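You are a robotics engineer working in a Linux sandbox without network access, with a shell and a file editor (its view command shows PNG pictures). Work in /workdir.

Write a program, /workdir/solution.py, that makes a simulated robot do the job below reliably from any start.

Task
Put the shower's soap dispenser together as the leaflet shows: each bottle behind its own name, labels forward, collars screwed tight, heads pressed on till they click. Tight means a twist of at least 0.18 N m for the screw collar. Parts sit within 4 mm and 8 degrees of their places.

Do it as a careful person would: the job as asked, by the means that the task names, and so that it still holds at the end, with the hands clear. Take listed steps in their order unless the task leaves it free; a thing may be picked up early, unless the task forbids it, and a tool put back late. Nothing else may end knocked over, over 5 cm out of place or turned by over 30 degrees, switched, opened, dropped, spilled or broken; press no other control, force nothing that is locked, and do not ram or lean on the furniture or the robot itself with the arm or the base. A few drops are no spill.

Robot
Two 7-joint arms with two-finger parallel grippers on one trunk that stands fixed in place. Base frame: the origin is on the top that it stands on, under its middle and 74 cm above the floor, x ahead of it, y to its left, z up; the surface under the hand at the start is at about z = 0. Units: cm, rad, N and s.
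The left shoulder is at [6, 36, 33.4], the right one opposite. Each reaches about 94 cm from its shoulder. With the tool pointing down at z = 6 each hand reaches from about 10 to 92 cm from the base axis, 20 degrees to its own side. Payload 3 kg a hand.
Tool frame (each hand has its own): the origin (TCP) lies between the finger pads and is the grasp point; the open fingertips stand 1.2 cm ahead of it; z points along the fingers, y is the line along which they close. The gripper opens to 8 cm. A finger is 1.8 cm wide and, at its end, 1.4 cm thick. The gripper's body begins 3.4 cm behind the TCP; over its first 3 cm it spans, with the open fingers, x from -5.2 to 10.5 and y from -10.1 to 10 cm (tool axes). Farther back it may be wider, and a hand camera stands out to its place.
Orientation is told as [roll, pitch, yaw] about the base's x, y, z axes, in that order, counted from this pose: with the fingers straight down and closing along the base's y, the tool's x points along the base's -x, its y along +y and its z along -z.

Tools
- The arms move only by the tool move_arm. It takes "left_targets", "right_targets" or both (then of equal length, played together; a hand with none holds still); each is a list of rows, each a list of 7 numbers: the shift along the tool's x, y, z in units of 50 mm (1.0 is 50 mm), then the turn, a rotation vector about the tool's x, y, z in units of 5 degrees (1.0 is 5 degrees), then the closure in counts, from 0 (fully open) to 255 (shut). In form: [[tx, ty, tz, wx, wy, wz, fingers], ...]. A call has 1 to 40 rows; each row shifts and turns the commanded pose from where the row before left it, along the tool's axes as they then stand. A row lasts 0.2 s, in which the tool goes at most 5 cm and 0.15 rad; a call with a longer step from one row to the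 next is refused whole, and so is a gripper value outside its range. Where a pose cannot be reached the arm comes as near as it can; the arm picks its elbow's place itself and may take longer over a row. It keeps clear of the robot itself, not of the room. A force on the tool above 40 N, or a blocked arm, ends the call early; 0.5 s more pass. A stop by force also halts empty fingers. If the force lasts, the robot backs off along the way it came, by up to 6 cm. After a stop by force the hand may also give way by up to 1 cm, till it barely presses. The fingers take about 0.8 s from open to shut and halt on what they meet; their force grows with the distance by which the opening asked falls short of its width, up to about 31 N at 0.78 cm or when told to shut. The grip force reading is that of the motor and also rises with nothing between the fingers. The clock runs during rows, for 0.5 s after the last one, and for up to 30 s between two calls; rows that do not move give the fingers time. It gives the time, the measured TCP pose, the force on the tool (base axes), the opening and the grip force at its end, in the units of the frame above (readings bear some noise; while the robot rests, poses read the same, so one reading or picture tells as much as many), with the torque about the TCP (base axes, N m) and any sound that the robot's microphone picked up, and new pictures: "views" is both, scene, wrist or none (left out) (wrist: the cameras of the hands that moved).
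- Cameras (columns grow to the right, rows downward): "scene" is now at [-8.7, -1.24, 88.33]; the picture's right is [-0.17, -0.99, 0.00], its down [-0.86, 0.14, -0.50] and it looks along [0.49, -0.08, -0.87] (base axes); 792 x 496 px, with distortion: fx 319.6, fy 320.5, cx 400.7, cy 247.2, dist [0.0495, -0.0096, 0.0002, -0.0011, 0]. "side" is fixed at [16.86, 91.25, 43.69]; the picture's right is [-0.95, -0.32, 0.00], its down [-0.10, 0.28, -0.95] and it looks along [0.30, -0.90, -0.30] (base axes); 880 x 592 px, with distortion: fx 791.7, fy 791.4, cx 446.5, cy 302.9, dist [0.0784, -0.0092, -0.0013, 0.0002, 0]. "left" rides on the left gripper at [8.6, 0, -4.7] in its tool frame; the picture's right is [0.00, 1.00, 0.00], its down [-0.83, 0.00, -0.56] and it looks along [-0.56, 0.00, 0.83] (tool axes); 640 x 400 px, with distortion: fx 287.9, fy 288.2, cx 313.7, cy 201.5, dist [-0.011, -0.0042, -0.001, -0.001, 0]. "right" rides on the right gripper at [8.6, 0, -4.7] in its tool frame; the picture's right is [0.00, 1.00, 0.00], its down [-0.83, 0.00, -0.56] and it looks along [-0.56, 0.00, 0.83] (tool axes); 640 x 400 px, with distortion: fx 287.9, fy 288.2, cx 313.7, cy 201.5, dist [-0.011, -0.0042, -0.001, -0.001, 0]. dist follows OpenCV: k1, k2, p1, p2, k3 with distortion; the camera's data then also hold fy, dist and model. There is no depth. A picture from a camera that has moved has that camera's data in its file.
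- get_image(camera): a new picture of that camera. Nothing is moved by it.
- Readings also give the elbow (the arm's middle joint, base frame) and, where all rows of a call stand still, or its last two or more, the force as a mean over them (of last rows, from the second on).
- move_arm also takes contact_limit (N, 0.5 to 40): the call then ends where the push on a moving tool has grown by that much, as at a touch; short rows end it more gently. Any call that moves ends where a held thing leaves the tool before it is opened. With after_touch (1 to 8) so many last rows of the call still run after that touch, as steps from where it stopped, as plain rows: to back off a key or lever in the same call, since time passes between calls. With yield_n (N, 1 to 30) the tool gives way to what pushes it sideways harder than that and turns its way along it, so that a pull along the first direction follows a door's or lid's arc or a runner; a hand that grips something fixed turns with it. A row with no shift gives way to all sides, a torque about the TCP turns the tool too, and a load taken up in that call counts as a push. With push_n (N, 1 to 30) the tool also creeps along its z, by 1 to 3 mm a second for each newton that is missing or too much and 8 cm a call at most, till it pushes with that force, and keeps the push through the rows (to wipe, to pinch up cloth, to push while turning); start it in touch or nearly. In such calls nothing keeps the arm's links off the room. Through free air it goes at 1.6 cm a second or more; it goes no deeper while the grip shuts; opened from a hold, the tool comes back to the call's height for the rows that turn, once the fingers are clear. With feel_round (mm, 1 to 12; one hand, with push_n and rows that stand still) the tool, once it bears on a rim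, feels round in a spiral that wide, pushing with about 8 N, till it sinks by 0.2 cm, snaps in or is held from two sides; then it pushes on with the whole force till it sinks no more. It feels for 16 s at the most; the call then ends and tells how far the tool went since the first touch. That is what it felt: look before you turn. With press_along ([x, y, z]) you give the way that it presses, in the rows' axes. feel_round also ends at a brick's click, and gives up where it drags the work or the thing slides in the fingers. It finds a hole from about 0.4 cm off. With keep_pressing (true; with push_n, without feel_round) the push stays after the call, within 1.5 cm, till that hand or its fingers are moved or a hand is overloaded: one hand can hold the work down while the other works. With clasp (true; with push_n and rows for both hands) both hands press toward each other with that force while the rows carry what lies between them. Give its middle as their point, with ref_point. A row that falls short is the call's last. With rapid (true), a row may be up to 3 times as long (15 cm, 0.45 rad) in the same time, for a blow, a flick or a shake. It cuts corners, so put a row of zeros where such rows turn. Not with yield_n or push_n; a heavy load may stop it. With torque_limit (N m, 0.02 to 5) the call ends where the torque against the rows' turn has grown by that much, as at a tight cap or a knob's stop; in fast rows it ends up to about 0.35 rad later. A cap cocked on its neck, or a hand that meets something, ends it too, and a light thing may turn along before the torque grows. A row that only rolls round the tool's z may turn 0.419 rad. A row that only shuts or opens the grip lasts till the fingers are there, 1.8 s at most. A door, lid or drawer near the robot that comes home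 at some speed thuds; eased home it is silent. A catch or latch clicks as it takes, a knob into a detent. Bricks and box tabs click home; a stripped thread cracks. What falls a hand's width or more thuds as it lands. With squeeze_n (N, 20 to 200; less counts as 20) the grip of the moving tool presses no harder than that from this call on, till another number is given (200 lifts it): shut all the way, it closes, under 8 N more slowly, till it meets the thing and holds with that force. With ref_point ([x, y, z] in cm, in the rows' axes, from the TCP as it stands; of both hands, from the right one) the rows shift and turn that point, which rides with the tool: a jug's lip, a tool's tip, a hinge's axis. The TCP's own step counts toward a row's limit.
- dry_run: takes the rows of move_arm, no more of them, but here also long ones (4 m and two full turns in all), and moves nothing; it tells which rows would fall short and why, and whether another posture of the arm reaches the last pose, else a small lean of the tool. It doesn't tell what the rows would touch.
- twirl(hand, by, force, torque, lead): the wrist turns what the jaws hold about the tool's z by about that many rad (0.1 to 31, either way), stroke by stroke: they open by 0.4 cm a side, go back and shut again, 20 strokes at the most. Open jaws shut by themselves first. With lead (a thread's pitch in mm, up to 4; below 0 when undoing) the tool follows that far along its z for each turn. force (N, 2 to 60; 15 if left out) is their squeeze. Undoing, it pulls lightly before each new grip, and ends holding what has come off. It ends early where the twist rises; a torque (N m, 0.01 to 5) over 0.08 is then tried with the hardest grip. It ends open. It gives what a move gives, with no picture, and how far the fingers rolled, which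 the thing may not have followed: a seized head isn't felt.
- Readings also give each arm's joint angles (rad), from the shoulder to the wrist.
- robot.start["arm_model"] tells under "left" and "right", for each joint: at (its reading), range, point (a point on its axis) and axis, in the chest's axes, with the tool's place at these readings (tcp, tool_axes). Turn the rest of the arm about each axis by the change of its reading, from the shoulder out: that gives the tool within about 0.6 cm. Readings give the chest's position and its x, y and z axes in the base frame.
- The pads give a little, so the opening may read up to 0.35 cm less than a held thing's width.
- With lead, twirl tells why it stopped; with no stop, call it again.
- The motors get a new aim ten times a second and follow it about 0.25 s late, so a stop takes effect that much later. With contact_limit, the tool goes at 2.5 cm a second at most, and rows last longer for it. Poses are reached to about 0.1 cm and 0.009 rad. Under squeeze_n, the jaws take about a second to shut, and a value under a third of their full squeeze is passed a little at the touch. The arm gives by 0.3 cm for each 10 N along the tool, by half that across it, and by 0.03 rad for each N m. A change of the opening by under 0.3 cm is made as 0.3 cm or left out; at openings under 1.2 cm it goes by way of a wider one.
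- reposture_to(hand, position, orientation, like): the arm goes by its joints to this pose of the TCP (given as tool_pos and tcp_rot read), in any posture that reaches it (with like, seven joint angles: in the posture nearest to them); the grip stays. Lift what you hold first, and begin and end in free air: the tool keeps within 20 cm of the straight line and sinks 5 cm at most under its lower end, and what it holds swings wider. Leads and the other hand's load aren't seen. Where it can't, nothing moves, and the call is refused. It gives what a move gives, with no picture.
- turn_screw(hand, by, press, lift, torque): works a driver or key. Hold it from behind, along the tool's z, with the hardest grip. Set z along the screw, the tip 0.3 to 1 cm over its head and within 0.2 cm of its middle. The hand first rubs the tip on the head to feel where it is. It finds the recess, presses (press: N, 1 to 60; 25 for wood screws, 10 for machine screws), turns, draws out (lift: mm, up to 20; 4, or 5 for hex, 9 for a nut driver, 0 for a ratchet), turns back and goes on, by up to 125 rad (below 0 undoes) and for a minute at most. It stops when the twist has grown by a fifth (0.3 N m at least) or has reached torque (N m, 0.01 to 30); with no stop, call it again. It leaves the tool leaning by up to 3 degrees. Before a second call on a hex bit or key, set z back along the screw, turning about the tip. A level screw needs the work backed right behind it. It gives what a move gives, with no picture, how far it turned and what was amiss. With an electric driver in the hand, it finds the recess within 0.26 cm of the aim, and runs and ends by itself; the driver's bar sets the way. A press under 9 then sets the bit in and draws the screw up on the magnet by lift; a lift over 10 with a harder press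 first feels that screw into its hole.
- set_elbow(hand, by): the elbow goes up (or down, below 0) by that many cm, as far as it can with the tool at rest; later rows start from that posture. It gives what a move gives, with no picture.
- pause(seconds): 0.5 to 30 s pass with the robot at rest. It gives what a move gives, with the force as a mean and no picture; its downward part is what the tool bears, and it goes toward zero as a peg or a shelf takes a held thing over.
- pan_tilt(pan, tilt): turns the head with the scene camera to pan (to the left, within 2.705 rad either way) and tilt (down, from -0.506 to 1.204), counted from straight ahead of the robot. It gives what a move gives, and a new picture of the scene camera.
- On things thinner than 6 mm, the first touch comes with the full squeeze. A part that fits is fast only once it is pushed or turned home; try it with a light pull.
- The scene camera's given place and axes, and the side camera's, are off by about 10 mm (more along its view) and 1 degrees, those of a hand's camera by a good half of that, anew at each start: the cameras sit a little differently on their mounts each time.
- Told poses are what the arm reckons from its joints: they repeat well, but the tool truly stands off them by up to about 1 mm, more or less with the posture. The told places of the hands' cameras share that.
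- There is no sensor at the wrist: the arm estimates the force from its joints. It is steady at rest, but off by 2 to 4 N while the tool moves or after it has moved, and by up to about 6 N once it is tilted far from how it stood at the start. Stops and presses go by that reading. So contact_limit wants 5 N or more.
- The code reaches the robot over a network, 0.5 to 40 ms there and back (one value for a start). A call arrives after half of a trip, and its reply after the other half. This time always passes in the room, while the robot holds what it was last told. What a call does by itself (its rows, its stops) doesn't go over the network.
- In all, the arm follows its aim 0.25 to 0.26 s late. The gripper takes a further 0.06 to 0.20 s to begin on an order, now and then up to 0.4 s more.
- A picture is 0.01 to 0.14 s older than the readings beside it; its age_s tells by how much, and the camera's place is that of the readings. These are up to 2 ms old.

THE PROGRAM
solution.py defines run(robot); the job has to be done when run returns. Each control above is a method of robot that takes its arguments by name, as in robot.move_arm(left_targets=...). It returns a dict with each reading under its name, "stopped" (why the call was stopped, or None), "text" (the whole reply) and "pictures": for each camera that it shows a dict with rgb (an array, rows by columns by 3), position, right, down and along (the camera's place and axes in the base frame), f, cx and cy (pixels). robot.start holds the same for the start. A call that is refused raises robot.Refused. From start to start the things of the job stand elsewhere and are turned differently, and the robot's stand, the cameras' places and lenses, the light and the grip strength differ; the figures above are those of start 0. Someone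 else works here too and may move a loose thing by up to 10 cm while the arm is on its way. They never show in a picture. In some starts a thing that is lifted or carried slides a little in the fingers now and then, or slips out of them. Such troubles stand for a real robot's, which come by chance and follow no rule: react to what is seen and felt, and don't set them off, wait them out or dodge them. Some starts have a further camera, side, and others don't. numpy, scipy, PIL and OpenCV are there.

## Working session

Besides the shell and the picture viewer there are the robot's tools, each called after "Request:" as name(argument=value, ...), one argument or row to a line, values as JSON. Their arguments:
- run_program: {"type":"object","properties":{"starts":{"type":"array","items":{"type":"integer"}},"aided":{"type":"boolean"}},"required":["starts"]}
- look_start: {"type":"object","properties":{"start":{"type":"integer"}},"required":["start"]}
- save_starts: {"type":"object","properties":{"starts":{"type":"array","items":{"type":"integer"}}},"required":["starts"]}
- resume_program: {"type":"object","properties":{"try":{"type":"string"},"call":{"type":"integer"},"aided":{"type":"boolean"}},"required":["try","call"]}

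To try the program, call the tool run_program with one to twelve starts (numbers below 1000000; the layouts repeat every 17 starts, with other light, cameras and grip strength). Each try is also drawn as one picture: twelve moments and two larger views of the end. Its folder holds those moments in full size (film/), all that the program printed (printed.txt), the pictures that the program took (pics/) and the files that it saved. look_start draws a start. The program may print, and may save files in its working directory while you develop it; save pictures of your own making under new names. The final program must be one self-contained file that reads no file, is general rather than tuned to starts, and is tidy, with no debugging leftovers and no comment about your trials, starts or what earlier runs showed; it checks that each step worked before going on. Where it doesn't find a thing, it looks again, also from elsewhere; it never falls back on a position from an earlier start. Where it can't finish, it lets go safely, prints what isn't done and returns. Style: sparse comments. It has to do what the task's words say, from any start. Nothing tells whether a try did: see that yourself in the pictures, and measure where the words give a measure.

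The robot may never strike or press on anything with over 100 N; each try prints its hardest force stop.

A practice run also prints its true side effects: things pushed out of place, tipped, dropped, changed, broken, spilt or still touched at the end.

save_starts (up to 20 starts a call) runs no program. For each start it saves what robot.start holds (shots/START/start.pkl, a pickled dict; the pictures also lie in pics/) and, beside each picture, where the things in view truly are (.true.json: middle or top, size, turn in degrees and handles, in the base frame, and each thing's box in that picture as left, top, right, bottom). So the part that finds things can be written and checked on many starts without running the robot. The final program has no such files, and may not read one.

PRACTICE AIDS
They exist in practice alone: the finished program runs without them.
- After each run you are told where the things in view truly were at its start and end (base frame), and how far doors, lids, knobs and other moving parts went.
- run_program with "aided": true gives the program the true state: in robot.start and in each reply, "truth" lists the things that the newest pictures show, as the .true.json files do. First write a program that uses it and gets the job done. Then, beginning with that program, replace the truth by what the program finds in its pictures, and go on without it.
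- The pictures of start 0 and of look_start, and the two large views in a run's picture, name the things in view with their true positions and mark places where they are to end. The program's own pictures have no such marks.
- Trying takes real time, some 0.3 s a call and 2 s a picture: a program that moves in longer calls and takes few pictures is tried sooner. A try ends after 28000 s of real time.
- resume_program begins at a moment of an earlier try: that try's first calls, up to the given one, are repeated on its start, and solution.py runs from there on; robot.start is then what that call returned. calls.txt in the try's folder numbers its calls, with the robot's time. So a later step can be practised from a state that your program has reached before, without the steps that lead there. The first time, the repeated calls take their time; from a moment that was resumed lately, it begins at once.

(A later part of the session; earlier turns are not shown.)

```bash
cd /workdir && cat dev/b_motion.py
```

```text
# ---------------------------------------------------------------- moving

MOUNT = frame(8.57, 0.0, -4.81, pitch=-34.23) @ frame(yaw=90)
TOUCH, GIVE = 6.0, 0.03
HEIGHTS = {"leaflet": 27.0, "bottle": 13.5, "tray": 6.0, "collar": 6.0, "head": 6.0}
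CRUISES = (0, 14, 18, 22, 26, 30, 35, 40, 46, 52)
SEEDS = [(0.0, 0.0), (0.7, 0.0), (-0.7, 0.0), (0.0, 1.3), (0.0, -1.3)]


class Stuck(Exception):
    """The job cannot go on."""


class Slipped(Exception):
    """A step has failed, and has to be begun again."""


def crowding(gap):
    return np.where(gap > 0, 1 / (np.abs(gap) + 0.3) - 0.3, np.inf)


def vantages(target, distance, yaws, leans):
    """Tool poses from which the hand's camera looks at the target."""
    poses = np.array([pointing(0, 0, 0, yaw, lean) for yaw, lean in product(yaws, leans)])
    cameras = poses @ MOUNT
    return shifted(poses, np.asarray(target) - distance * cameras[:, :3, 2] - cameras[:, :3, 3])


class Rig:
    """The robot, its latest readings and what is known of the room."""

    def __init__(self, robot):
        self.robot, self.reading, self.things, self.last_seen = robot, robot.start, [], {}
        self.clicks, self.knocks = 0, 0
        self.wall = find_wall([View(picture) for camera, picture in robot.start["pictures"].items() if camera != "side"])
        self.arms = [Arm(self, "left", 1), Arm(self, "right", -1)]

    def call(self, control, **arguments):
        reply = getattr(self.robot, control)(**arguments)
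        if "left_tool_pos" in reply:
            self.reading = reply
        self.clicks += "snap" in str(reply.get("heard"))
        if "passed its limit" in str(reply.get("stopped")):
            self.knocks += 1
            if self.knocks > 2:
                raise Stuck("the arm keeps meeting something that has not been seen")
        return reply

    def solids(self, *but):
        fixed = [(block, np.eye(4)) for block in FIXTURES] + [(WALL, frame(self.wall))]
        return fixed + [solid for thing in self.things if thing not in but for solid in thing.solids()]

    def loose(self, *but):
        return [thing for thing in self.things if thing.base is None and thing.place is not None and thing not in but]

    def lose(self, thing):
        self.last_seen[thing] = thing.pose
        thing.set(None)

    def unknown_height(self):
        """How high the things may reach whose places are not known."""
        return max([HEIGHTS.get(thing.kind, 18.6) for thing in self.things if thing.pose is None], default=0.0)

    def obstacles(self, *but):
        height = self.unknown_height()
        return self.solids(*but) + [(Block(84, 125, 0, height, x=40), np.eye(4))] * (height > 0)

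    def other(self, arm):
        return self.arms[arm is self.arms[0]]


class Arm:
    def __init__(self, rig, name, side):
        self.rig, self.name, self.chain = rig, name, Chain(rig.robot.start, name)
        self.closure, self.setbacks = 0, []
        self.load, self.load_width, self.fix = None, 0.0, np.eye(4)
        self.home = pointing(20.0, side * 88.0, 45.0, side * 75.0)
        self.home_posture = self.chain.solve(self.home[None], self.chain.guess(self.home[None]))[0][0]

    def read(self, key):
        return self.rig.reading[f"{self.name}_{key}"]

    @property
    def pose(self):
        roll, pitch, yaw = np.degrees(self.read("tcp_rot"))
        return frame(*self.read("tool_pos"), yaw, pitch, roll) @ DOWN

    @property
    def joints(self):
        return np.array(self.read("joint angles"))

    @property
    def width(self):
        return self.read("width")

    def hand_gaps(self, poses, width, solids, loaded=False):
        blocks = PALM + fingers(width)
        skin = [PALM_SKIN] + [block.skin(0.9) for block in fingers(width)]
        if loaded and self.load:
            skin.append(carry(self.load.place, self.load.skin))
        hand = carry_all(poses, np.vstack(skin))
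        tips = carry_all(inv(poses), np.vstack([carry(T, block.tips) for block, T in solids]))
        return np.min([clearance(hand, 0.0, solids), 10 * (hand[..., 2].min(1) - 0.1),
                       clearance(tips, 0.0, [(block, np.eye(4)) for block in blocks])], 0)

    def arm_gaps(self, postures, solids, other_posture):
        balls, radii = self.chain.balls(postures)
        own, own_radii = self.chain.balls(postures, whole=True)
        theirs, their_radii = self.rig.other(self).chain.balls(other_posture[None], whole=True)
        to_other = np.linalg.norm(own[:, :, None] - theirs, axis=-1) - own_radii[:, None] - their_radii
        return np.min([clearance(balls, radii, solids), to_other.min((1, 2)) - 3, (balls[..., 2] - radii).min(1)], 0)

    def aloft(self, T, height, slope=0.5):
        """Poses taken up to that height, and toward where the arm is at ease."""
        rise = np.maximum(height - T[..., 2, 3:], 0.0)
        way = (T[..., :3, 3] - 12 * T[..., :3, 2] - self.chain.points[0]) * [1, 1, 0]
        radius = np.linalg.norm(way, axis=-1, keepdims=True)
        spare = np.clip(radius, 36, min(self.rig.wall - 18, 66)) - radius
        return shifted(T, rise * UP + unit(way) * np.clip(spare, -slope * rise, slope * rise))

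    def rate(self, poses, width, solids, rise=0.0, height=0.0, least=0.2):
        """The cost of each pose, reached from a height and straight down at last, and the posture to start in."""
        near = raised(poses, rise)
        top, parked = self.aloft(near, height), self.rig.other(self).home_posture
        path = [raised(poses, z) for z in np.linspace(0, rise, int(np.ceil(rise / 3.5)) + 1)]
        path += [near + f * (top - near) for f in (0.3, 0.65, 1.0) if (top != near).any()]
        room = np.where(np.linalg.norm(poses[:, :3, 3] - self.chain.points[1], axis=1) < 97, least + 3.0, 0.0)
        for stage in path:
            ok = room > least
            if ok.any():
                room[ok] = np.minimum(room[ok], self.hand_gaps(stage[ok], width, solids))
        costs, postures = np.full(len(poses), np.inf), np.zeros((len(poses), 7))
        for seed in SEEDS:
            left = np.flatnonzero((room > least) & (costs > 0.8))
            if len(left):
                q, cost, gap = self.chain.guess(poses[left], *seed), 0.0, least + 3.0
                for stage, rounds in ((poses, 22), (near, 8), (top, 8)):
                    q, strain = self.chain.solve(stage[left], q, rounds)
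                    cost, gap = cost + strain / 2, np.minimum(gap, self.arm_gaps(q, solids, parked))
                cost = cost + crowding(gap - least)
                better = cost < costs[left] - 0.05
                costs[left[better]], postures[left[better]] = cost[better], q[better]
        for failed in self.setbacks:
            costs += 6 * np.exp(-((poses - failed)[:, :3] ** 2 * [2, 2, 2, 0.05]).sum((1, 2)))
        return costs + crowding(room - least), postures

    def rows(self, path):
        steps = inv(path[:-1]) @ path[1:]
        turns = Rotation.from_matrix(steps[:, :3, :3]).as_rotvec(degrees=True)
        return [[*row, self.closure] for row in (np.c_[steps[:, :3, 3], turns] / 5).tolist()]

    def send(self, rows, **options):
        return self.rig.call("move_arm", **{f"{self.name}_targets": rows}, **options)

    def still(self, count):
        return count * [[0.0] * 6 + [self.closure]]

    def look(self):
        reply = self.send(self.still(2), views="wrist")
        self.check_load()
        return View(reply["pictures"][self.name], self)

    def arrive(self, goal, reply):
        self.check_load(reply)
        distance, angle = apart(goal, self.pose)
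        return not reply["stopped"] and distance < 0.7 and angle < 3

    def check_load(self, reply=None):
        if self.load and (self.width < self.load_width / 2 or reply and "left the tool" in str(reply["stopped"])):
            thing, self.load = self.load, None
            self.rig.lose(thing)
            self.grip(self.load_width + RELEASE)
            raise Slipped(f"the {thing.name} has slipped out of the {self.name} hand")

    def line(self, goal, step=4.0, **options):
        rows = self.rows(between(self.pose, goal, step))
        for first in range(0, len(rows), 40):
            reply = self.send(rows[first:first + 40], **options)
            if reply["stopped"]:
                break
        return self.arrive(goal, reply)

    def approach(self, goal):
        """Go straight there; slowly and ready to stop where the hand passes close by something."""
        gaps = self.hand_gaps(between(self.pose, goal, 1.0), self.width, self.rig.solids(self.load))
        return self.line(goal, 2.5) if gaps.min() > 0.8 else self.line(goal, 0.5, contact_limit=2 * TOUCH)

    def rise(self, height, step=3.0):
        return self.line(raised(self.pose, height), step)

    def lower(self, depth, step=0.5):
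        """Go down gently; True if nothing was met."""
        return self.line(raised(self.pose, -depth), step, contact_limit=TOUCH)

    def push(self, depth):
        """Aim that much lower, whatever is met."""
        self.check_load(self.send(self.rows(between(self.pose, raised(self.pose, -depth), 0.2))))

    def can_reach(self, *goals):
        rows = [row for a, b in zip((self.pose, *goals), goals) for row in self.rows(between(a, b, 4.0))]
        if len(rows) > 40:
            rows = self.rows(np.array([self.pose, *goals]))
        return "fall short" not in self.rig.call("dry_run", **{f"{self.name}_targets": rows})["text"]

    def grip(self, width):
        self.closure = int(round(np.clip(255 * (1 - width / 8.0), 0, 255)))
        self.send(self.still(1))

    def route(self, goal, posture, lowest):
        """The lowest clear way, if there is any: straight up, across by the joints, straight down."""
        solids, other, routes = self.rig.obstacles(self.load), self.rig.other(self).joints, []
        for slope, height in product((0.5, 1.5), [height for height in CRUISES if height >= min(lowest, CRUISES[-1])]):
            ends = np.array([self.aloft(self.pose, height, slope), self.aloft(goal, height, slope)])
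            (first, last), strain = self.chain.solve(ends, np.array([self.joints, posture]))
            if ends[0, 2, 3] < self.pose[2, 3] + 0.3:
                first, strain[0] = self.joints, 0.0
            if np.isfinite(strain).all():
                legs = np.vstack([np.linspace(self.pose, ends[0], 7)[1:], np.linspace(goal, ends[1], 7)[1:]])
                seeds = np.vstack([np.linspace(self.joints, first, 7)[1:], np.linspace(posture, last, 7)[1:]])
                swing = np.linspace(first, last, 31)
                parts = ((self.chain.forward(swing)[2], swing), (legs, self.chain.solve(legs, seeds, 6)[0]))
                gaps = [min(self.hand_gaps(tools, self.width, solids, True).min(), self.arm_gaps(q, solids, other).min() + 0.7)
                        for tools, q in parts]
                routes.append((min(gaps[0], 3.6 + 4 * min(gaps[1] - 0.5, 0)), height, ends, swing))
                if routes[-1][0] > 3.5:
                    break
        return max([route for route in routes if route[0] > 0.8], key=lambda route: route[0], default=[0])[1:]

    def swing(self, postures, goal):
        """Follow the postures in stretches that are nearly straight, so that the arm takes no other way."""
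        tools = self.chain.forward(postures)[2]
        places, middle = tools[:, :3, 3], len(postures) // 2
        bow = np.linalg.norm(places - np.linspace(places[0], places[-1], len(places)), axis=1).max()
        if middle > 3 and (bow > 15 or places[:, 2].min() < places[[0, -1], 2].min() - 3.5):
            return self.swing(postures[:middle + 1], tools[middle]) and self.swing(postures[middle:], goal)
        turn = Rotation.from_matrix((goal @ DOWN)[:3, :3]).as_euler("xyz")
        try:
            reply = self.rig.call("reposture_to", hand=self.name, position=goal[:3, 3].tolist(),
                                  orientation=turn.tolist(), like=postures[-1].tolist())
        except self.rig.robot.Refused:
            return False
        return self.arrive(goal, reply)

    def back_off(self):
        """Go straight up till the hand, and what it holds, is clear of the things."""
        poses = np.array([raised(self.pose, height) for height in range(16)])
        gaps = self.hand_gaps(poses, self.width, self.rig.solids(self.load), True)
        height = np.minimum(gaps, 1.0).argmax()
        if height:
            self.rise(height, 1.5)

    def sidestep(self, needed):
        """Get out of a spot with less room than is needed, by a short move to where there is more."""
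        ways = [np.zeros(3)] + [frame(yaw=yaw)[:3, :3] @ (4.0, 0.0, up) for yaw in ROUND for up in (0.5, 3.0)]
        poses, solids = np.array([shifted(self.pose, way) for way in ways]), self.rig.solids(self.load)
        postures, strain = self.chain.solve(poses, self.joints)
        gaps = np.minimum(self.hand_gaps(poses, self.width, solids, True),
                          self.arm_gaps(postures, solids, self.rig.other(self).joints))
        merits = np.minimum(gaps, 6) - np.minimum(strain, 20) / 4
        return merits[0] < min(needed, merits.max()) and self.line(poses[merits.argmax()], 0.5, contact_limit=2 * TOUCH)

    def travel(self, goal, posture):
        self.rig.other(self).park()
        self.cross(goal, posture)

    def surface(self):
        """Come up from among things whose places are not known."""
        skin = np.vstack([PALM_SKIN, [0, 0, 1.5]] + ([carry(self.load.place, self.load.skin)] if self.load else []))
        lack = self.rig.unknown_height() + 3 - carry(self.pose, skin)[:, 2].min()
        if self.rig.unknown_height() and lack > 0:
            self.line(self.aloft(self.pose, self.pose[2, 3] + lack), 3.0)

    def cross(self, goal, posture):
        """Where the arm will not swing across, it tries from higher up, and at last goes by a straight line."""
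        self.surface()
        lowest = 0
        for last_try in (False, False, False, True):
            way = self.route(goal, posture, lowest)
            if not way and self.sidestep(1.0):
                continue
            if not way:
                raise Slipped(f"no clear way for the {self.name} arm")
            lowest, (first, last), postures = way
            if apart(first, self.pose)[0] > 0.3 and not self.line(first):
                self.sidestep(6.0)
                continue
            if last_try or np.abs(postures[-1] - self.joints).max() < 0.25:
                there = self.can_reach(last) and self.line(last)
            elif np.abs(postures[0] - self.joints).max() > 0.7:
                continue
            else:
                there = self.swing(postures, last)
            if there and (apart(last, goal)[0] < 0.01 or self.approach(goal)):
                return
            lowest = self.pose[2, 3] + 6
        raise Slipped(f"the {self.name} hand did not get where it was to go")

    def visit(self, poses, extra=0.0):
        """Go to the easiest of these poses, if any can be had."""
        costs, postures = self.rate(poses, 8.0, self.rig.obstacles(self.load), least=2.0)
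        costs = costs + extra + 0.15 * np.abs(postures - self.joints).sum(1)
        for best in np.argsort(costs)[:3]:
            if np.isfinite(costs[best]):
                try:
                    self.travel(poses[best], postures[best])
                    return True
                except Slipped as trouble:
                    print(trouble)
        return False

    def park(self):
        if apart(self.pose, self.home)[0] > 8:
            self.cross(self.home, self.home_posture)


# ---------------------------------------------------------------- choosing a grasp

# How far a thing is lifted straight up when taken, and lowered straight down into its place.
LIFT = {"tray": 4.0, "bottle": 7.0, "pump": 13.0, "collar": 3.5, "head": 3.5}
ENTRY = {"tray": 2.6, "bottle": 4.4, "pump": 12.3, "collar": 5.8, "head": 1.8}
RELEASE, RETREAT, HOVER, DRAG = 1.0, 6.0, 15.0, 7.0
ANY_TURN, ROUND = range(0, 360, 15), np.arange(0, 360, 30)
# The tilts at which a thing may be let go on the table. A small one tips the rest of the way by itself.
TIPPED = (0, 15, 30, 45, 90, 100, 110, 180)
STOPS = {"tray": (0,), "bottle": (0, 90), "pump": (85,), "collar": TIPPED, "head": TIPPED}
Grasps = namedtuple("Grasps", "tools widths costs alike firm leftover")
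Plan = namedtuple("Plan", "cost arm grasp width posture direct stop")


@cache
def grasps(kind, fallen):
    """Tool poses in the thing's frame. Those that hold it alike, by its symmetry, share a number.

    leftover is the tilt that remains when the hand has turned it as far as the table lets it."""
    if kind == "tray":
        groups = [([(x, 0, 2.3, 0), (-x, 0, 2.3, 180)], 3.8, cost) for x, cost in ((-3, 0), (-5, 1), (0, 4), (3, 5))]
    elif kind == "bottle":
        heights = (9.6, 8.0, 5.5, 3.0, 1.3) if fallen else (9.6, 10.3)
        groups = [([(0, 0, z, yaw)], 5.0, abs(z - 9.6)) for z in heights for yaw in (0, 90, 180, 270)]
    elif kind == "head":
        z = 1.1 if fallen else 1.5
        groups = [([(0, 0, z, 90 + off)], 2.15, abs(abs(off) - 15) / 40) for off in (0, 15, -15, 30, -30)]
        groups += [([(0, 0, z, 270 + off)], 2.15, 0.5 + abs(off) / 15) for off in (0, 15, -15, 30, -30)]
        groups += [([(0, -1.53, z + 0.2, yaw + off)], 5.2, 2 + abs(off) / 10) for off in (0, 10, -10) for yaw in (0, 180)]
    else:
        z, width = (2.4, 1.12) if kind == "pump" else (0.95 if fallen else 1.7, 3.35)
        groups = [([(0, 0, z, yaw) for yaw in ANY_TURN], width, 0.0)]
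    leans, rows = range(-180, 180, 9) if fallen else (0, 15, 30, 45, -15, -30), []
    for number, (lean, (spots, width, cost)) in enumerate(product(leans, groups)):
        for x, y, z, yaw in spots:
            height = z + HOLES[0][2, 3] * (kind == "pump")
            leftover = max(0, lean - min(53 + 4 * height, 90), -lean - min(18 + 5 * height, 58))
            strain = (min(abs(lean), 75) / (50 if fallen else 20 if lean > 0 else 12)) ** 2
            rows.append((pointing(x, y, z, yaw, lean), width, cost + strain, number, y == 0, leftover))
    return Grasps(*(np.array(column) for column in zip(*rows)))


def widening(thing):
    """By how much the fingers open beyond the thing's width to take it."""
    return 1.2 if thing.fallen else 2.2


def tools_at(thing, pose):
    """The grasps of the thing at that pose, lifted where the fingertips would meet what it rests on."""
    tools = pose @ grasps(thing.kind, thing.fallen).tools
    tips = tools[:, 2, 3] + 1.2 * tools[:, 2, 2] - 0.9 * np.abs(tools[:, 2, 0])
    return shifted(tools, np.clip(thing.floor(pose) + 0.28 - tips, 0, 0.9)[:, None] * UP)


class Planner:
    def __init__(self, rig):
        self.rig = rig

    def options(self, thing, pose, taking, *but):
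        """For each arm, the cost and the hovering posture of each grasp of the thing at that pose."""
        every, others, tools = grasps(thing.kind, thing.fallen), self.rig.solids(thing, *but), tools_at(thing, pose)
        solids = others + [(block, pose) for block in thing.shape if block.solid]
        rise, play = (LIFT[thing.kind], widening(thing)) if taking else (max(ENTRY[thing.kind], RETREAT), RELEASE)
        skin, usable, found = carry(pose, thing.skin)[::3], (every.firm | taking) & (tools[:, 2, 2] < -0.45), []
        for arm in self.rig.arms:
            cost, postures = np.full(len(tools), np.inf), np.zeros((len(tools), 7))
            for width in set(every.widths[usable]):
                some = usable & (every.widths == width)
                cost[some], postures[some] = arm.rate(tools[some], width + play, solids, rise, HOVER)
            eyes = arm.aloft(raised(tools, rise), HOVER) if taking else raised(tools, ENTRY[thing.kind])
            for i in np.flatnonzero(np.isfinite(cost)):
                cost[i] += 3 * hidden(skin, (eyes[i] @ MOUNT)[:3, 3], others).mean() ** 2
            found.append((cost, postures))
        return found

    def match(self, thing, takes, puts, stop=None):
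        """The best grasp for both taking and putting; stop is where the thing then stands, short of its goal."""
        every, plans = grasps(thing.kind, thing.fallen), []
        i, j = np.nonzero(every.alike[:, None] == every.alike)
        for arm, (take, first), (put, last) in zip(self.rig.arms, takes, puts):
            total = (take + every.costs)[i] + put[j] + 0.12 * np.abs(first[i] - last[j]).sum(1)
            a, b = i[total.argmin()], j[total.argmin()]
            grasp = inv(thing.pose) @ tools_at(thing, thing.pose)[a]
            end = None if stop is None else stop @ every.tools[b] @ inv(every.tools[a])
            plans.append(Plan(total.min(), arm, grasp, every.widths[a], first[a], stop is None, end))
        return min(plans, key=lambda plan: plan.cost)

    def free_spots(self, thing):
        """Places on the table with room for the thing and a hand, and by how much each falls short of the best."""
        spots = np.array([(x, y, 2.0) for x in range(22, 60, 3) for y in range(-45, 46, 3)])
        room = clearance(spots[:, None], 0.0, self.rig.solids(thing)) - np.abs(thing.skin[:, :2]).max()
        merit = np.minimum(room, 11) - 0.12 * np.abs(spots[:, 1]) - 0.1 * np.abs(spots[:, 0] - 38)
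        chosen = []
        for i in np.argsort(-merit):
            if room[i] > 2 and all(np.linalg.norm(spots[i, :2] - spot) > 9 for spot, _ in chosen):
                chosen.append((spots[i, :2], merit.max() - merit[i]))
        return chosen[:6]

    def detour(self, thing, takes, puts=None):
        """The way to a free spot on the table, at the cost of going on from there to the goal, if there is one."""
        if thing.fallen:
            ends = [(6 + grasps(thing.kind, True).leftover / 4, postures) for _, postures in takes]
            return self.match(thing, takes, ends)._replace(direct=False)
        plans = [self.match(thing, takes, takes)._replace(cost=np.inf)]
        for spot, _ in self.free_spots(thing) * (thing.kind != "pump"):
            for yaw in range(0, {"tray": 180, "collar": 1}.get(thing.kind, 360), 60):
                stop = frame(*spot, 0.0, yaw)
                there = self.options(thing, stop, True)
                plan = self.match(thing, takes, there, stop)
                plans.append(plan._replace(cost=plan.cost + 2 + (self.match(thing, there, puts).cost if puts else 0)))
            if min(plan.cost for plan in plans) < (np.inf if puts else 9):
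                break
        return min(plans, key=lambda plan: plan.cost)

    def plan(self, things, goal):
        """The easiest of these like things to take to the goal (with none: to stand on a free spot), and the way."""
        plans, tried = [], []
        for thing in sorted(things, key=lambda thing: thing.fallen):
            takes = self.options(thing, thing.pose, True)
            stand_up_first = goal is None or thing.fallen and thing.kind in ("collar", "head")
            puts = None if stand_up_first else self.options(thing, goal, False)
            plans.append((self.match(thing, takes, puts) if puts else self.detour(thing, takes), thing))
            tried.append((self.match(thing, takes, takes).cost, thing, takes, puts))
            if plans[-1][0].cost < 4.5:
                break
        _, thing, takes, puts = min(tried, key=lambda entry: entry[0])
        if puts and min(plan.cost for plan, _ in plans) > 10:
            plans.append((self.detour(thing, takes, puts), thing))
        plan, thing = min(plans, key=lambda entry: entry[0].cost)
        return thing, plan

    def hindrance(self, thing):
        """The nearest of the loose things but for which a hand could take the thing, if there is one."""
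        near = sorted((other for other in self.rig.loose(thing) if other.kind in LIFT),
                      key=lambda other: apart(other.pose, thing.pose)[0])
        for count in range(1, min(len(near), 3) + 1):
            takes = self.options(thing, thing.pose, True, *near[:count])
            if np.isfinite(self.match(thing, takes, takes).cost):
                return near[count - 1]

    def drag(self, thing):
        """How shut fingertips best come down on a thing and draw it out to where there is room."""
        skin, others, plans = carry(thing.pose, thing.skin), self.rig.solids(thing), []
        middle = carry(thing.pose, thing.shape[thing.kind == "pump"].pose[:3, 3])
        column = middle + np.outer(np.arange(0, 8, 0.1), UP)
        top = column[(clearance(column[:, None], 0.0, thing.solids()) > 0).argmax()]
        tools = np.array([pointing(*top, yaw, lean) @ frame(z=-1.2) for yaw in ANY_TURN for lean in (0, 15, 30, 45, -15, -30)])
        paths = np.array([np.outer(np.linspace(0.5, DRAG, 5), frame(yaw=heading)[:3, 0]) for heading in ANY_TURN])
        rooms = np.array([clearance(skin + path[:, None], 0.0, others) for path in paths])
        merits = 2 * np.minimum(rooms[:, -1], 6) + 20 * np.minimum(rooms.min(1), 0)
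        merits -= 0.4 * np.linalg.norm((top + paths[:, -1] - (42, 0, 0)) * (1, 0.3, 0), axis=1)
        for arm in self.rig.arms:
            costs, postures = arm.rate(tools, 0.0, others, RETREAT, HOVER, least=0.1)
            costs += 10 * (1 + tools[:, 2, 2])
            for i, k in product(np.argsort(costs)[:6], np.argsort(-merits)[:6]):
                onward = arm.rate(np.array([shifted(tools[i], step) for step in paths[k]]), 0.0, others, least=0.3)[0]
                plans.append((costs[i] + onward.max() - merits[k], arm, tools[i], postures[i], paths[k][-1]))
        return min(plans, key=lambda plan: plan[0])

    def rests(self, thing, stop):
        """Poses on free spots at which the held thing may be let go, and their costs."""
        closing, skin = unit(inv(thing.place)[:3, 1] * [1, 1, 0]), np.vstack([PALM_SKIN, fingers(1.0)[0].corners])
        rests, solids = [(stop, -9.0)] * (stop is not None), self.rig.solids(thing)
        for tilt in {side * tilt for tilt in STOPS[thing.kind] for side in (1, -1)}:
            lie = thing.resting(twist(np.r_[0, 0, 0, np.radians(tilt) * closing]))
            tool = lie @ inv(thing.place)
            drop = max(0.4 - carry(tool, skin)[:, 2].min(), 0.0)
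            if drop < 1.5 and tool[2, 2] < (0.1 if tool[2, 3] > 5 else -0.4):
                rests += [(frame(*spot, drop, yaw) @ lie, abs(tilt) / 4 + 3 * drop + lack)
                          for spot, lack in self.free_spots(thing) for yaw in ANY_TURN[::2]]
        # What has to be laid down is easiest to take again with its top toward the robot.
        return [(pose, cost + 2 * pose[0, 2]) for pose, cost in rests
                if clearance(carry(pose, thing.skin)[None], 0.0, solids)[0] > 1]
```

```bash
cd /workdir && cat dev/c_vision.py
```

```text
# ---------------------------------------------------------------- seeing

Edges = namedtuple("Edges", "points normals tints")
Found = namedtuple("Found", "pose score seen")
TURNS = {"tray": 180, "stand": 180, "bottle": 90, "collar": 1, "pump": 1}


def sample(image, pixels):
    flat = pixels.reshape(-1, pixels.shape[-2], 2).astype(np.float32)
    values = cv2.remap(image, flat[..., 0], flat[..., 1], cv2.INTER_LINEAR, borderMode=cv2.BORDER_REPLICATE)
    return values.reshape(pixels.shape[:-1] + image.shape[2:])


def slopes(image, blur):
    """The gradient, levelled off so that a clear edge has a length of nearly one."""
    smooth = cv2.GaussianBlur(image, (0, 0), blur)
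    slope = np.dstack([cv2.Sobel(smooth, cv2.CV_32F, 1, 0), cv2.Sobel(smooth, cv2.CV_32F, 0, 1)]) * (0.3 * blur + 0.15)
    return slope / np.sqrt(slope[..., :1] ** 2 + slope[..., 1:] ** 2 + np.float32(0.03))


class View:
    def __init__(self, picture, arm=None):
        self.arm, self.lens, self.tinted = arm, picture, {}
        self.told = shifted(np.eye(4), picture["position"])
        self.told[:3, :3] = Rotation.from_matrix(np.array([picture[k] for k in ("right", "down", "along")]).T).as_matrix()
        self.rgb = cv2.GaussianBlur(picture["rgb"].astype(np.float32), (0, 0), 0.6)
        self.tool = self.told @ inv(MOUNT)
        self.fingers = [(block, self.tool) for block in fingers(arm.width)] if arm else []
        self.free = np.ones(self.rgb.shape[:2], np.float32)
        for block, T in self.fingers:
            cv2.fillConvexPoly(self.free, cv2.convexHull(self.project(carry(T, block.corners)).astype(np.int32)), 0.0)

    @property
    def camera(self):
        return self.told @ self.arm.fix if self.arm else self.told

    def image(self, tint):
        if tint not in self.tinted:
            logs = np.log(self.rgb + 20)
            self.tinted[tint] = np.dstack([logs, logs.min(2), logs.max(2)]) @ np.float32(tint)
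        return self.tinted[tint]

    def project(self, points, camera=None):
        seen = carry(inv(self.camera if camera is None else camera), points)
        x, y = np.moveaxis(np.clip(seen[..., :2] / np.maximum(seen[..., 2:], 0.05), -2, 2), -1, 0)
        k1, k2, p1, p2, k3 = self.lens.get("dist", np.zeros(5))
        r = np.minimum(x * x + y * y, 2.5)
        gain = 1 + r * (k1 + r * (k2 + r * k3))
        u = self.lens["f"] * (x * gain + 2 * p1 * x * y + p2 * (r + 2 * x * x)) + self.lens["cx"]
        v = self.lens.get("fy", self.lens["f"]) * (y * gain + 2 * p2 * x * y + p1 * (r + 2 * y * y)) + self.lens["cy"]
        return np.stack([u, v], -1)

    def inside(self, pixels):
        return ((pixels > 4) & (pixels < np.array(self.rgb.shape[1::-1]) - 5)).all(-1)

    def shows(self, points, solids):
        shown = self.inside(self.project(points))
        if shown.any():
            outside = clearance(points[shown, None], 0.0, solids) > -0.15
            shown[shown] = outside & ~hidden(points[shown], self.camera[:3, 3], solids + self.fingers)
        return shown

    def patch(self, face, xs, zs, solids):
        """The logs of red, green and blue on a face that looks along its -y, if the view shows it."""
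        points = carry(face, np.array([(x, 0.0, z) for x in xs for z in zs]))
        shown = self.shows(points, solids)
        if shown.mean() > 0.4 and unit(self.camera[:3, 3] - points.mean(0)) @ -face[:3, 1] > 0.14:
            return np.log(sample(self.rgb, self.project(points[shown])) + 20).mean(0)


def outline(thing, pose, camera, spacing):
    """Points along the thing's edges, in its own frame, and the way out of it in the picture."""
    eye, parts = carry(inv(pose), camera[:3, 3]), [(np.zeros((0, 3)), np.zeros((0, 2)), np.zeros((0, 5)))]
    for block in thing.shape:
        corners = block.corners
        if block.lying:  # all but a band of it mirrors the table
            corners = corners[unit(corners[:, :2]) @ unit(unit(eye[:2]) + unit(pose[2, :2]) + 1e-6) > 0.7]
        seen = carry(inv(camera) @ pose, corners)
        way = eye - block.pose[:3, 3]
        facing = block.solid or (unit(way) @ block.pose[:3, 2] > 0.15 and np.linalg.norm(way) < block.within)
        if block.tint is None or seen[:, 2].min() < 1 or not facing or block.lying == (not on_side(pose)):
            continue
        flat = seen[:, :2] / seen[:, 2:]
        ring = cv2.convexHull(flat.astype(np.float32), returnPoints=False)[:, 0]
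        sides = flat[np.roll(ring, -1)] - flat[ring]
        marks = np.r_[0, np.linalg.norm(sides, axis=1).cumsum()]
        place = np.interp(np.arange(0, 0.999 * marks[-1], max(spacing, marks[-1] / 1500)), marks, np.arange(len(marks)))
        side, part = place.astype(int), place[:, None] % 1
        a, b = ring[side], np.roll(ring, -1)[side]
        near, far = (1 - part) / seen[a, 2:], part / seen[b, 2:]
        points = (near * corners[a] + far * corners[b]) / (near + far)
        normals = unit(sides[side, ::-1] * [1, -1])
        if block.lying:
            points[:, :2] = block.radius * unit(points[:, :2])
        others = [(other, np.eye(4)) for other in thing.shape if other.solid and other is not block]
        keep = ~hidden(points, eye, others, 0.03)
        if block.solid:
            alike = [solid for solid in others if solid[0].tint == block.tint]
            keep &= ~hidden(points, 2 * points - eye, alike, -0.05)
            for other, T in alike:
                keep &= other.distance(T, points) > 0.02
        parts.append((points[keep], normals[keep], np.tile(block.tint, (keep.sum(), 1))))
    return Edges(*map(np.vstack, zip(*parts)))


def edges_in(view, thing, pose, solids):
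    edges = outline(thing, pose, view.camera, 0.011)
    shown = view.shows(carry(pose, edges.points), solids)
    return Edges(*(column[shown] for column in edges))


def by_tint(edges):
    return [(tint, (edges.tints == tint).all(1)) for tint in set(map(tuple, edges.tints.tolist()))]


def measure(view, edges, pixels):
    """How far out from each pixel the edge truly lies, and how clear it is."""
    steps = np.arange(-4.5, 4.6, 0.5)
    probes = pixels[:, None] + steps[:, None] * edges.normals[:, None]
    levels = np.zeros(probes.shape[:2])
    for tint, some in by_tint(edges):
        levels[some] = sample(view.image(tint), probes[some])
    colours = sample(view.rgb, probes)
    clear = np.clip((levels[:, :-4] - levels[:, 4:]) / 0.09 - 0.15, 0, 1)
    steep = np.linalg.norm(colours[:, :-4] - colours[:, 4:], axis=2)
    peaks = (steep[:, 1:-1] >= steep[:, :-2]) & (steep[:, 1:-1] > steep[:, 2:])
    merit = peaks * (clear * np.sqrt(steep) * np.exp(-steps[2:-2] ** 2 / 10))[:, 1:-1]
    each, best = np.arange(len(pixels)), merit.argmax(1) + 1
    before, at, after = (steep[each, best + k] for k in (-1, 0, 1))
    shift = np.clip(0.25 * (after - before) / np.maximum(2 * at - before - after, 1e-6), -0.25, 0.25)
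    return steps[best + 2] + shift, clear[each, best] * (merit.max(1) > 0)


class Match:
    """A thing's edges in one view, and how they move with each way in which its pose is free."""

    def __init__(self, view, thing, pose, solids, pivots, freedoms):
        self.view, self.edges = view, edges_in(view, thing, pose, solids)
        points = carry(pose, self.edges.points)
        self.pixels = view.project(points)
        pivots = np.broadcast_to(pivots, (len(freedoms), 4, 4))
        nudged = [view.project(carry(T @ twist(way / 100) @ inv(T), points)) for T, way in zip(pivots, freedoms)]
        self.moves = 100 * (np.stack(nudged, -1) - self.pixels[..., None])
        self.across = np.einsum("nd,ndk->nk", self.edges.normals, self.moves)

    def scores(self, trials, blur, every):
        total = np.zeros(len(trials))
        for tint, some in by_tint(self.edges):
            some = np.flatnonzero(some)[::every]
            pixels = self.pixels[some] + np.einsum("ndk,tk->tnd", self.moves[some], trials, optimize=True)
            total -= np.einsum("tnd,nd->t", sample(slopes(self.view.image(tint), blur), pixels), self.edges.normals[some])
        return total * every


def fit(thing, views, solids, guess, doubt, pivot=None):
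    """The pose near the guess at which the thing's edges meet those in the views.

    doubt tells how far off the guess may be, along (cm) and about (degrees) the pivot's axes."""
    pivot = thing.pivot(guess) if pivot is None else pivot
    freedoms = np.diag(np.r_[doubt[:3], np.radians(doubt[3:])])[np.flatnonzero(doubt)]
    amount, reach, rounds = np.zeros(len(freedoms)), np.inf, 0
    while True:
        pose = pivot @ twist(amount @ freedoms) @ inv(pivot) @ guess
        matches = [Match(view, thing, pose, solids, pivot @ twist(amount @ freedoms), freedoms) for view in views]
        matches = [match for match in matches if len(match.pixels) > 5]
        if not matches:
            return Found(guess, 0.0, 0)
        across = np.vstack([match.across for match in matches])
        _, spread, axes = np.linalg.svd(across / np.sqrt(len(across)), full_matrices=False)
        spans = np.minimum(1.2 * spread, reach)
        if spans.max() > 1.6:
            step = next(s for s in 1.1 ** np.arange(80) if np.prod(2 * np.round(spans / s) + 1) < 2500)
            grid = [np.arange(-n, n + 1) * step for n in np.round(spans / step)]
            trials = np.array(list(product(*grid))) / np.maximum(spread, 1e-6) @ axes
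            every = len(across) // 130 + 1
            scores = sum(match.scores(trials, np.clip(0.55 * step, 0.8, 9), every) for match in matches) / len(across)
            amount = amount + trials[(scores - 0.04 * ((amount + trials) ** 2).sum(1)).argmax()]
            reach = min(1.3 * step, 0.6 * spans.max())
            continue
        offsets, clear = map(np.concatenate, zip(*(measure(m.view, m.edges, m.pixels) for m in matches)))
        if rounds == 4:
            return Found(pose, (clear * np.exp(-(offsets / 1.6) ** 4)).mean(), len(offsets))
        change = np.zeros(len(amount))
        for scale in (1.5, 0.8, 0.6):
            weights = clear / (1 + ((offsets - across @ change) / scale) ** 2) * 2 / max(len(offsets), 15)
            normal = across.T @ (weights[:, None] * across) + np.eye(len(amount))
            change = np.linalg.solve(normal, across.T @ (weights * offsets) - amount)
        amount, reach, rounds = amount + change, 0.0, rounds + 1


def scan(thing, views, region, lie):
    """Poses on the table, lying so, at which the views show something like the thing's upper edges."""
    radius = np.linalg.norm(carry(lie, thing.skin)[:, :2], axis=1).max()
    cell = float(np.clip(radius / 22, 0.22, 1.0))
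    edges = outline(thing, lie, frame(z=70.0, roll=180), max(radius / 400, 0.005))
    points, normals = carry(lie, edges.points), np.c_[edges.normals * [1, -1], np.zeros(len(edges.normals))]
    pad = int(radius / cell) + 3
    xs, ys = (np.arange(low - pad * cell, high + pad * cell, cell) for low, high in (region[:2], region[2:]))
    ground, shape = np.stack(np.meshgrid(xs, ys, 0.0), -1)[:, :, 0], (len(ys) - 2 * pad, len(xs) - 2 * pad)
    keys, layers = [(tuple(tint), round(z / cell) * cell) for tint, z in zip(edges.tints.tolist(), points[:, 2])], {}
    for tint, z in set(keys):
        total, count = 0.0, 0.0
        for view in views:
            pixels, grain = view.project(ground + z * UP), cell * view.lens["f"] / view.camera[2, 3]
            flat = sample(cv2.GaussianBlur(view.image(tint), (0, 0), 0.4 * grain), pixels)
            shown = view.inside(pixels) * sample(view.free, pixels)
            total, count = total + np.moveaxis(slopes(flat, 1.0), 2, 0) * shown, count + shown
        layers[tint, z] = np.ascontiguousarray(total / np.maximum(count, 1), np.float32)
    turns = TURNS.get(thing.kind, 360) if abs(lie[2, 2]) > 0.999 else 360
    best, best_yaw = np.zeros(shape, np.float32), np.zeros(shape)
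    for yaw in np.arange(0, turns, np.degrees(2.2 * cell / radius)):
        total, cells = np.zeros(shape, np.float32), np.round(carry(frame(yaw=yaw), points) / cell).astype(int) + pad
        for key, (i, j, _), (nx, ny, _) in zip(keys, cells, np.float32(carry(frame(yaw=yaw), normals))):
            layer = layers[key][:, j:j + shape[0], i:i + shape[1]]
            total -= nx * layer[0] + ny * layer[1]
        best_yaw[total > best], best = yaw, np.maximum(best, total)
    peaks = np.argwhere((best == maximum_filter(best, int(2.0 / cell) | 1)) & (best > 0.12 * len(keys)))
    return [(best[j, i] / len(keys), frame(xs[i + pad], ys[j + pad], 0.0, best_yaw[j, i]) @ lie) for j, i in peaks]


def find_wall(views):
    """How far ahead the pale wall stands, at the least: just behind the table's far edge."""
    poses, found = np.array([frame(x, yaw=yaw) for x in np.arange(62, 110, 0.5) for yaw in range(-3, 4)]), []
    for view in views:
        lines = [view.project(carry_all(poses, [(x, y, 0.0) for y in range(-56, 57, 2)])) for x in (-5, -2.5, -0.7, 0.7, 2.5, 5)]
        levels = np.array([sample(view.image(PALE), line) for line in lines])
        steps = np.maximum(levels[3:].min(0) - levels[:3].max(0), 0) * view.inside(lines[3])
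        scores = np.tanh(steps / 0.25).mean(1)
        found.append((scores.max(), poses[scores.argmax(), 0, 3]))
    return np.median([x for score, x in found if score > 0.5 * max(found)[0]]) + 1.0


def calibrate(rig, thing, views):
    """Find how each hand's camera truly sits on its mount, from many views of one thing."""
    doubts = np.r_[np.tile(np.repeat([2.0, 0.04], 3), 2), np.tile(np.repeat([0.06, 0.002], 3), len(views)), 2.0, 2.0, 0.05]
    freedoms, solids, parts = np.vstack([-np.eye(6), np.eye(6)[[0, 1, 5]]]), rig.solids(thing), []
    for index, view in enumerate(views):
        found = fit(thing, [view], solids, thing.pose, (2, 2, 0, 0, 0, 4))
        found = fit(thing, [view], solids, found.pose, (0.5, 0.5, 1, 2, 2, 2))
        if found.score > 0.55 and found.seen > 20:
            match = Match(view, thing, found.pose, solids, 6 * [view.camera] + 3 * [thing.pose], freedoms)
            offsets, clear = measure(view, match.edges, match.pixels)
            misses = match.pixels - view.project(carry(thing.pose, match.edges.points))
            rates, mount, own = np.zeros((len(clear), len(doubts))), 6 * rig.arms.index(view.arm), 12 + 6 * index
            rates[:, np.r_[mount:mount + 6, own:own + 6, -3:0]] = match.across[:, np.r_[:6, :9]]
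            parts.append((rates, offsets + (misses * match.edges.normals).sum(1), clear * min(1, 30 / len(clear))))
    if parts:
        (rates, misses, weights), x = map(np.concatenate, zip(*parts)), np.zeros(len(doubts))
        for scale in (30, 3, 1, 0.7, 0.7):
            trust = weights / (1 + ((misses - rates @ x) / scale) ** 2)
            x = np.linalg.solve(rates.T @ (trust[:, None] * rates) + np.diag(doubts ** -2), rates.T @ (trust * misses))
        for arm, change in zip(rig.arms, x[:12].reshape(2, 6)):
            arm.fix = arm.fix @ twist(change)
        thing.set(thing.pose @ twist(x[-3:] @ freedoms[6:]))
```

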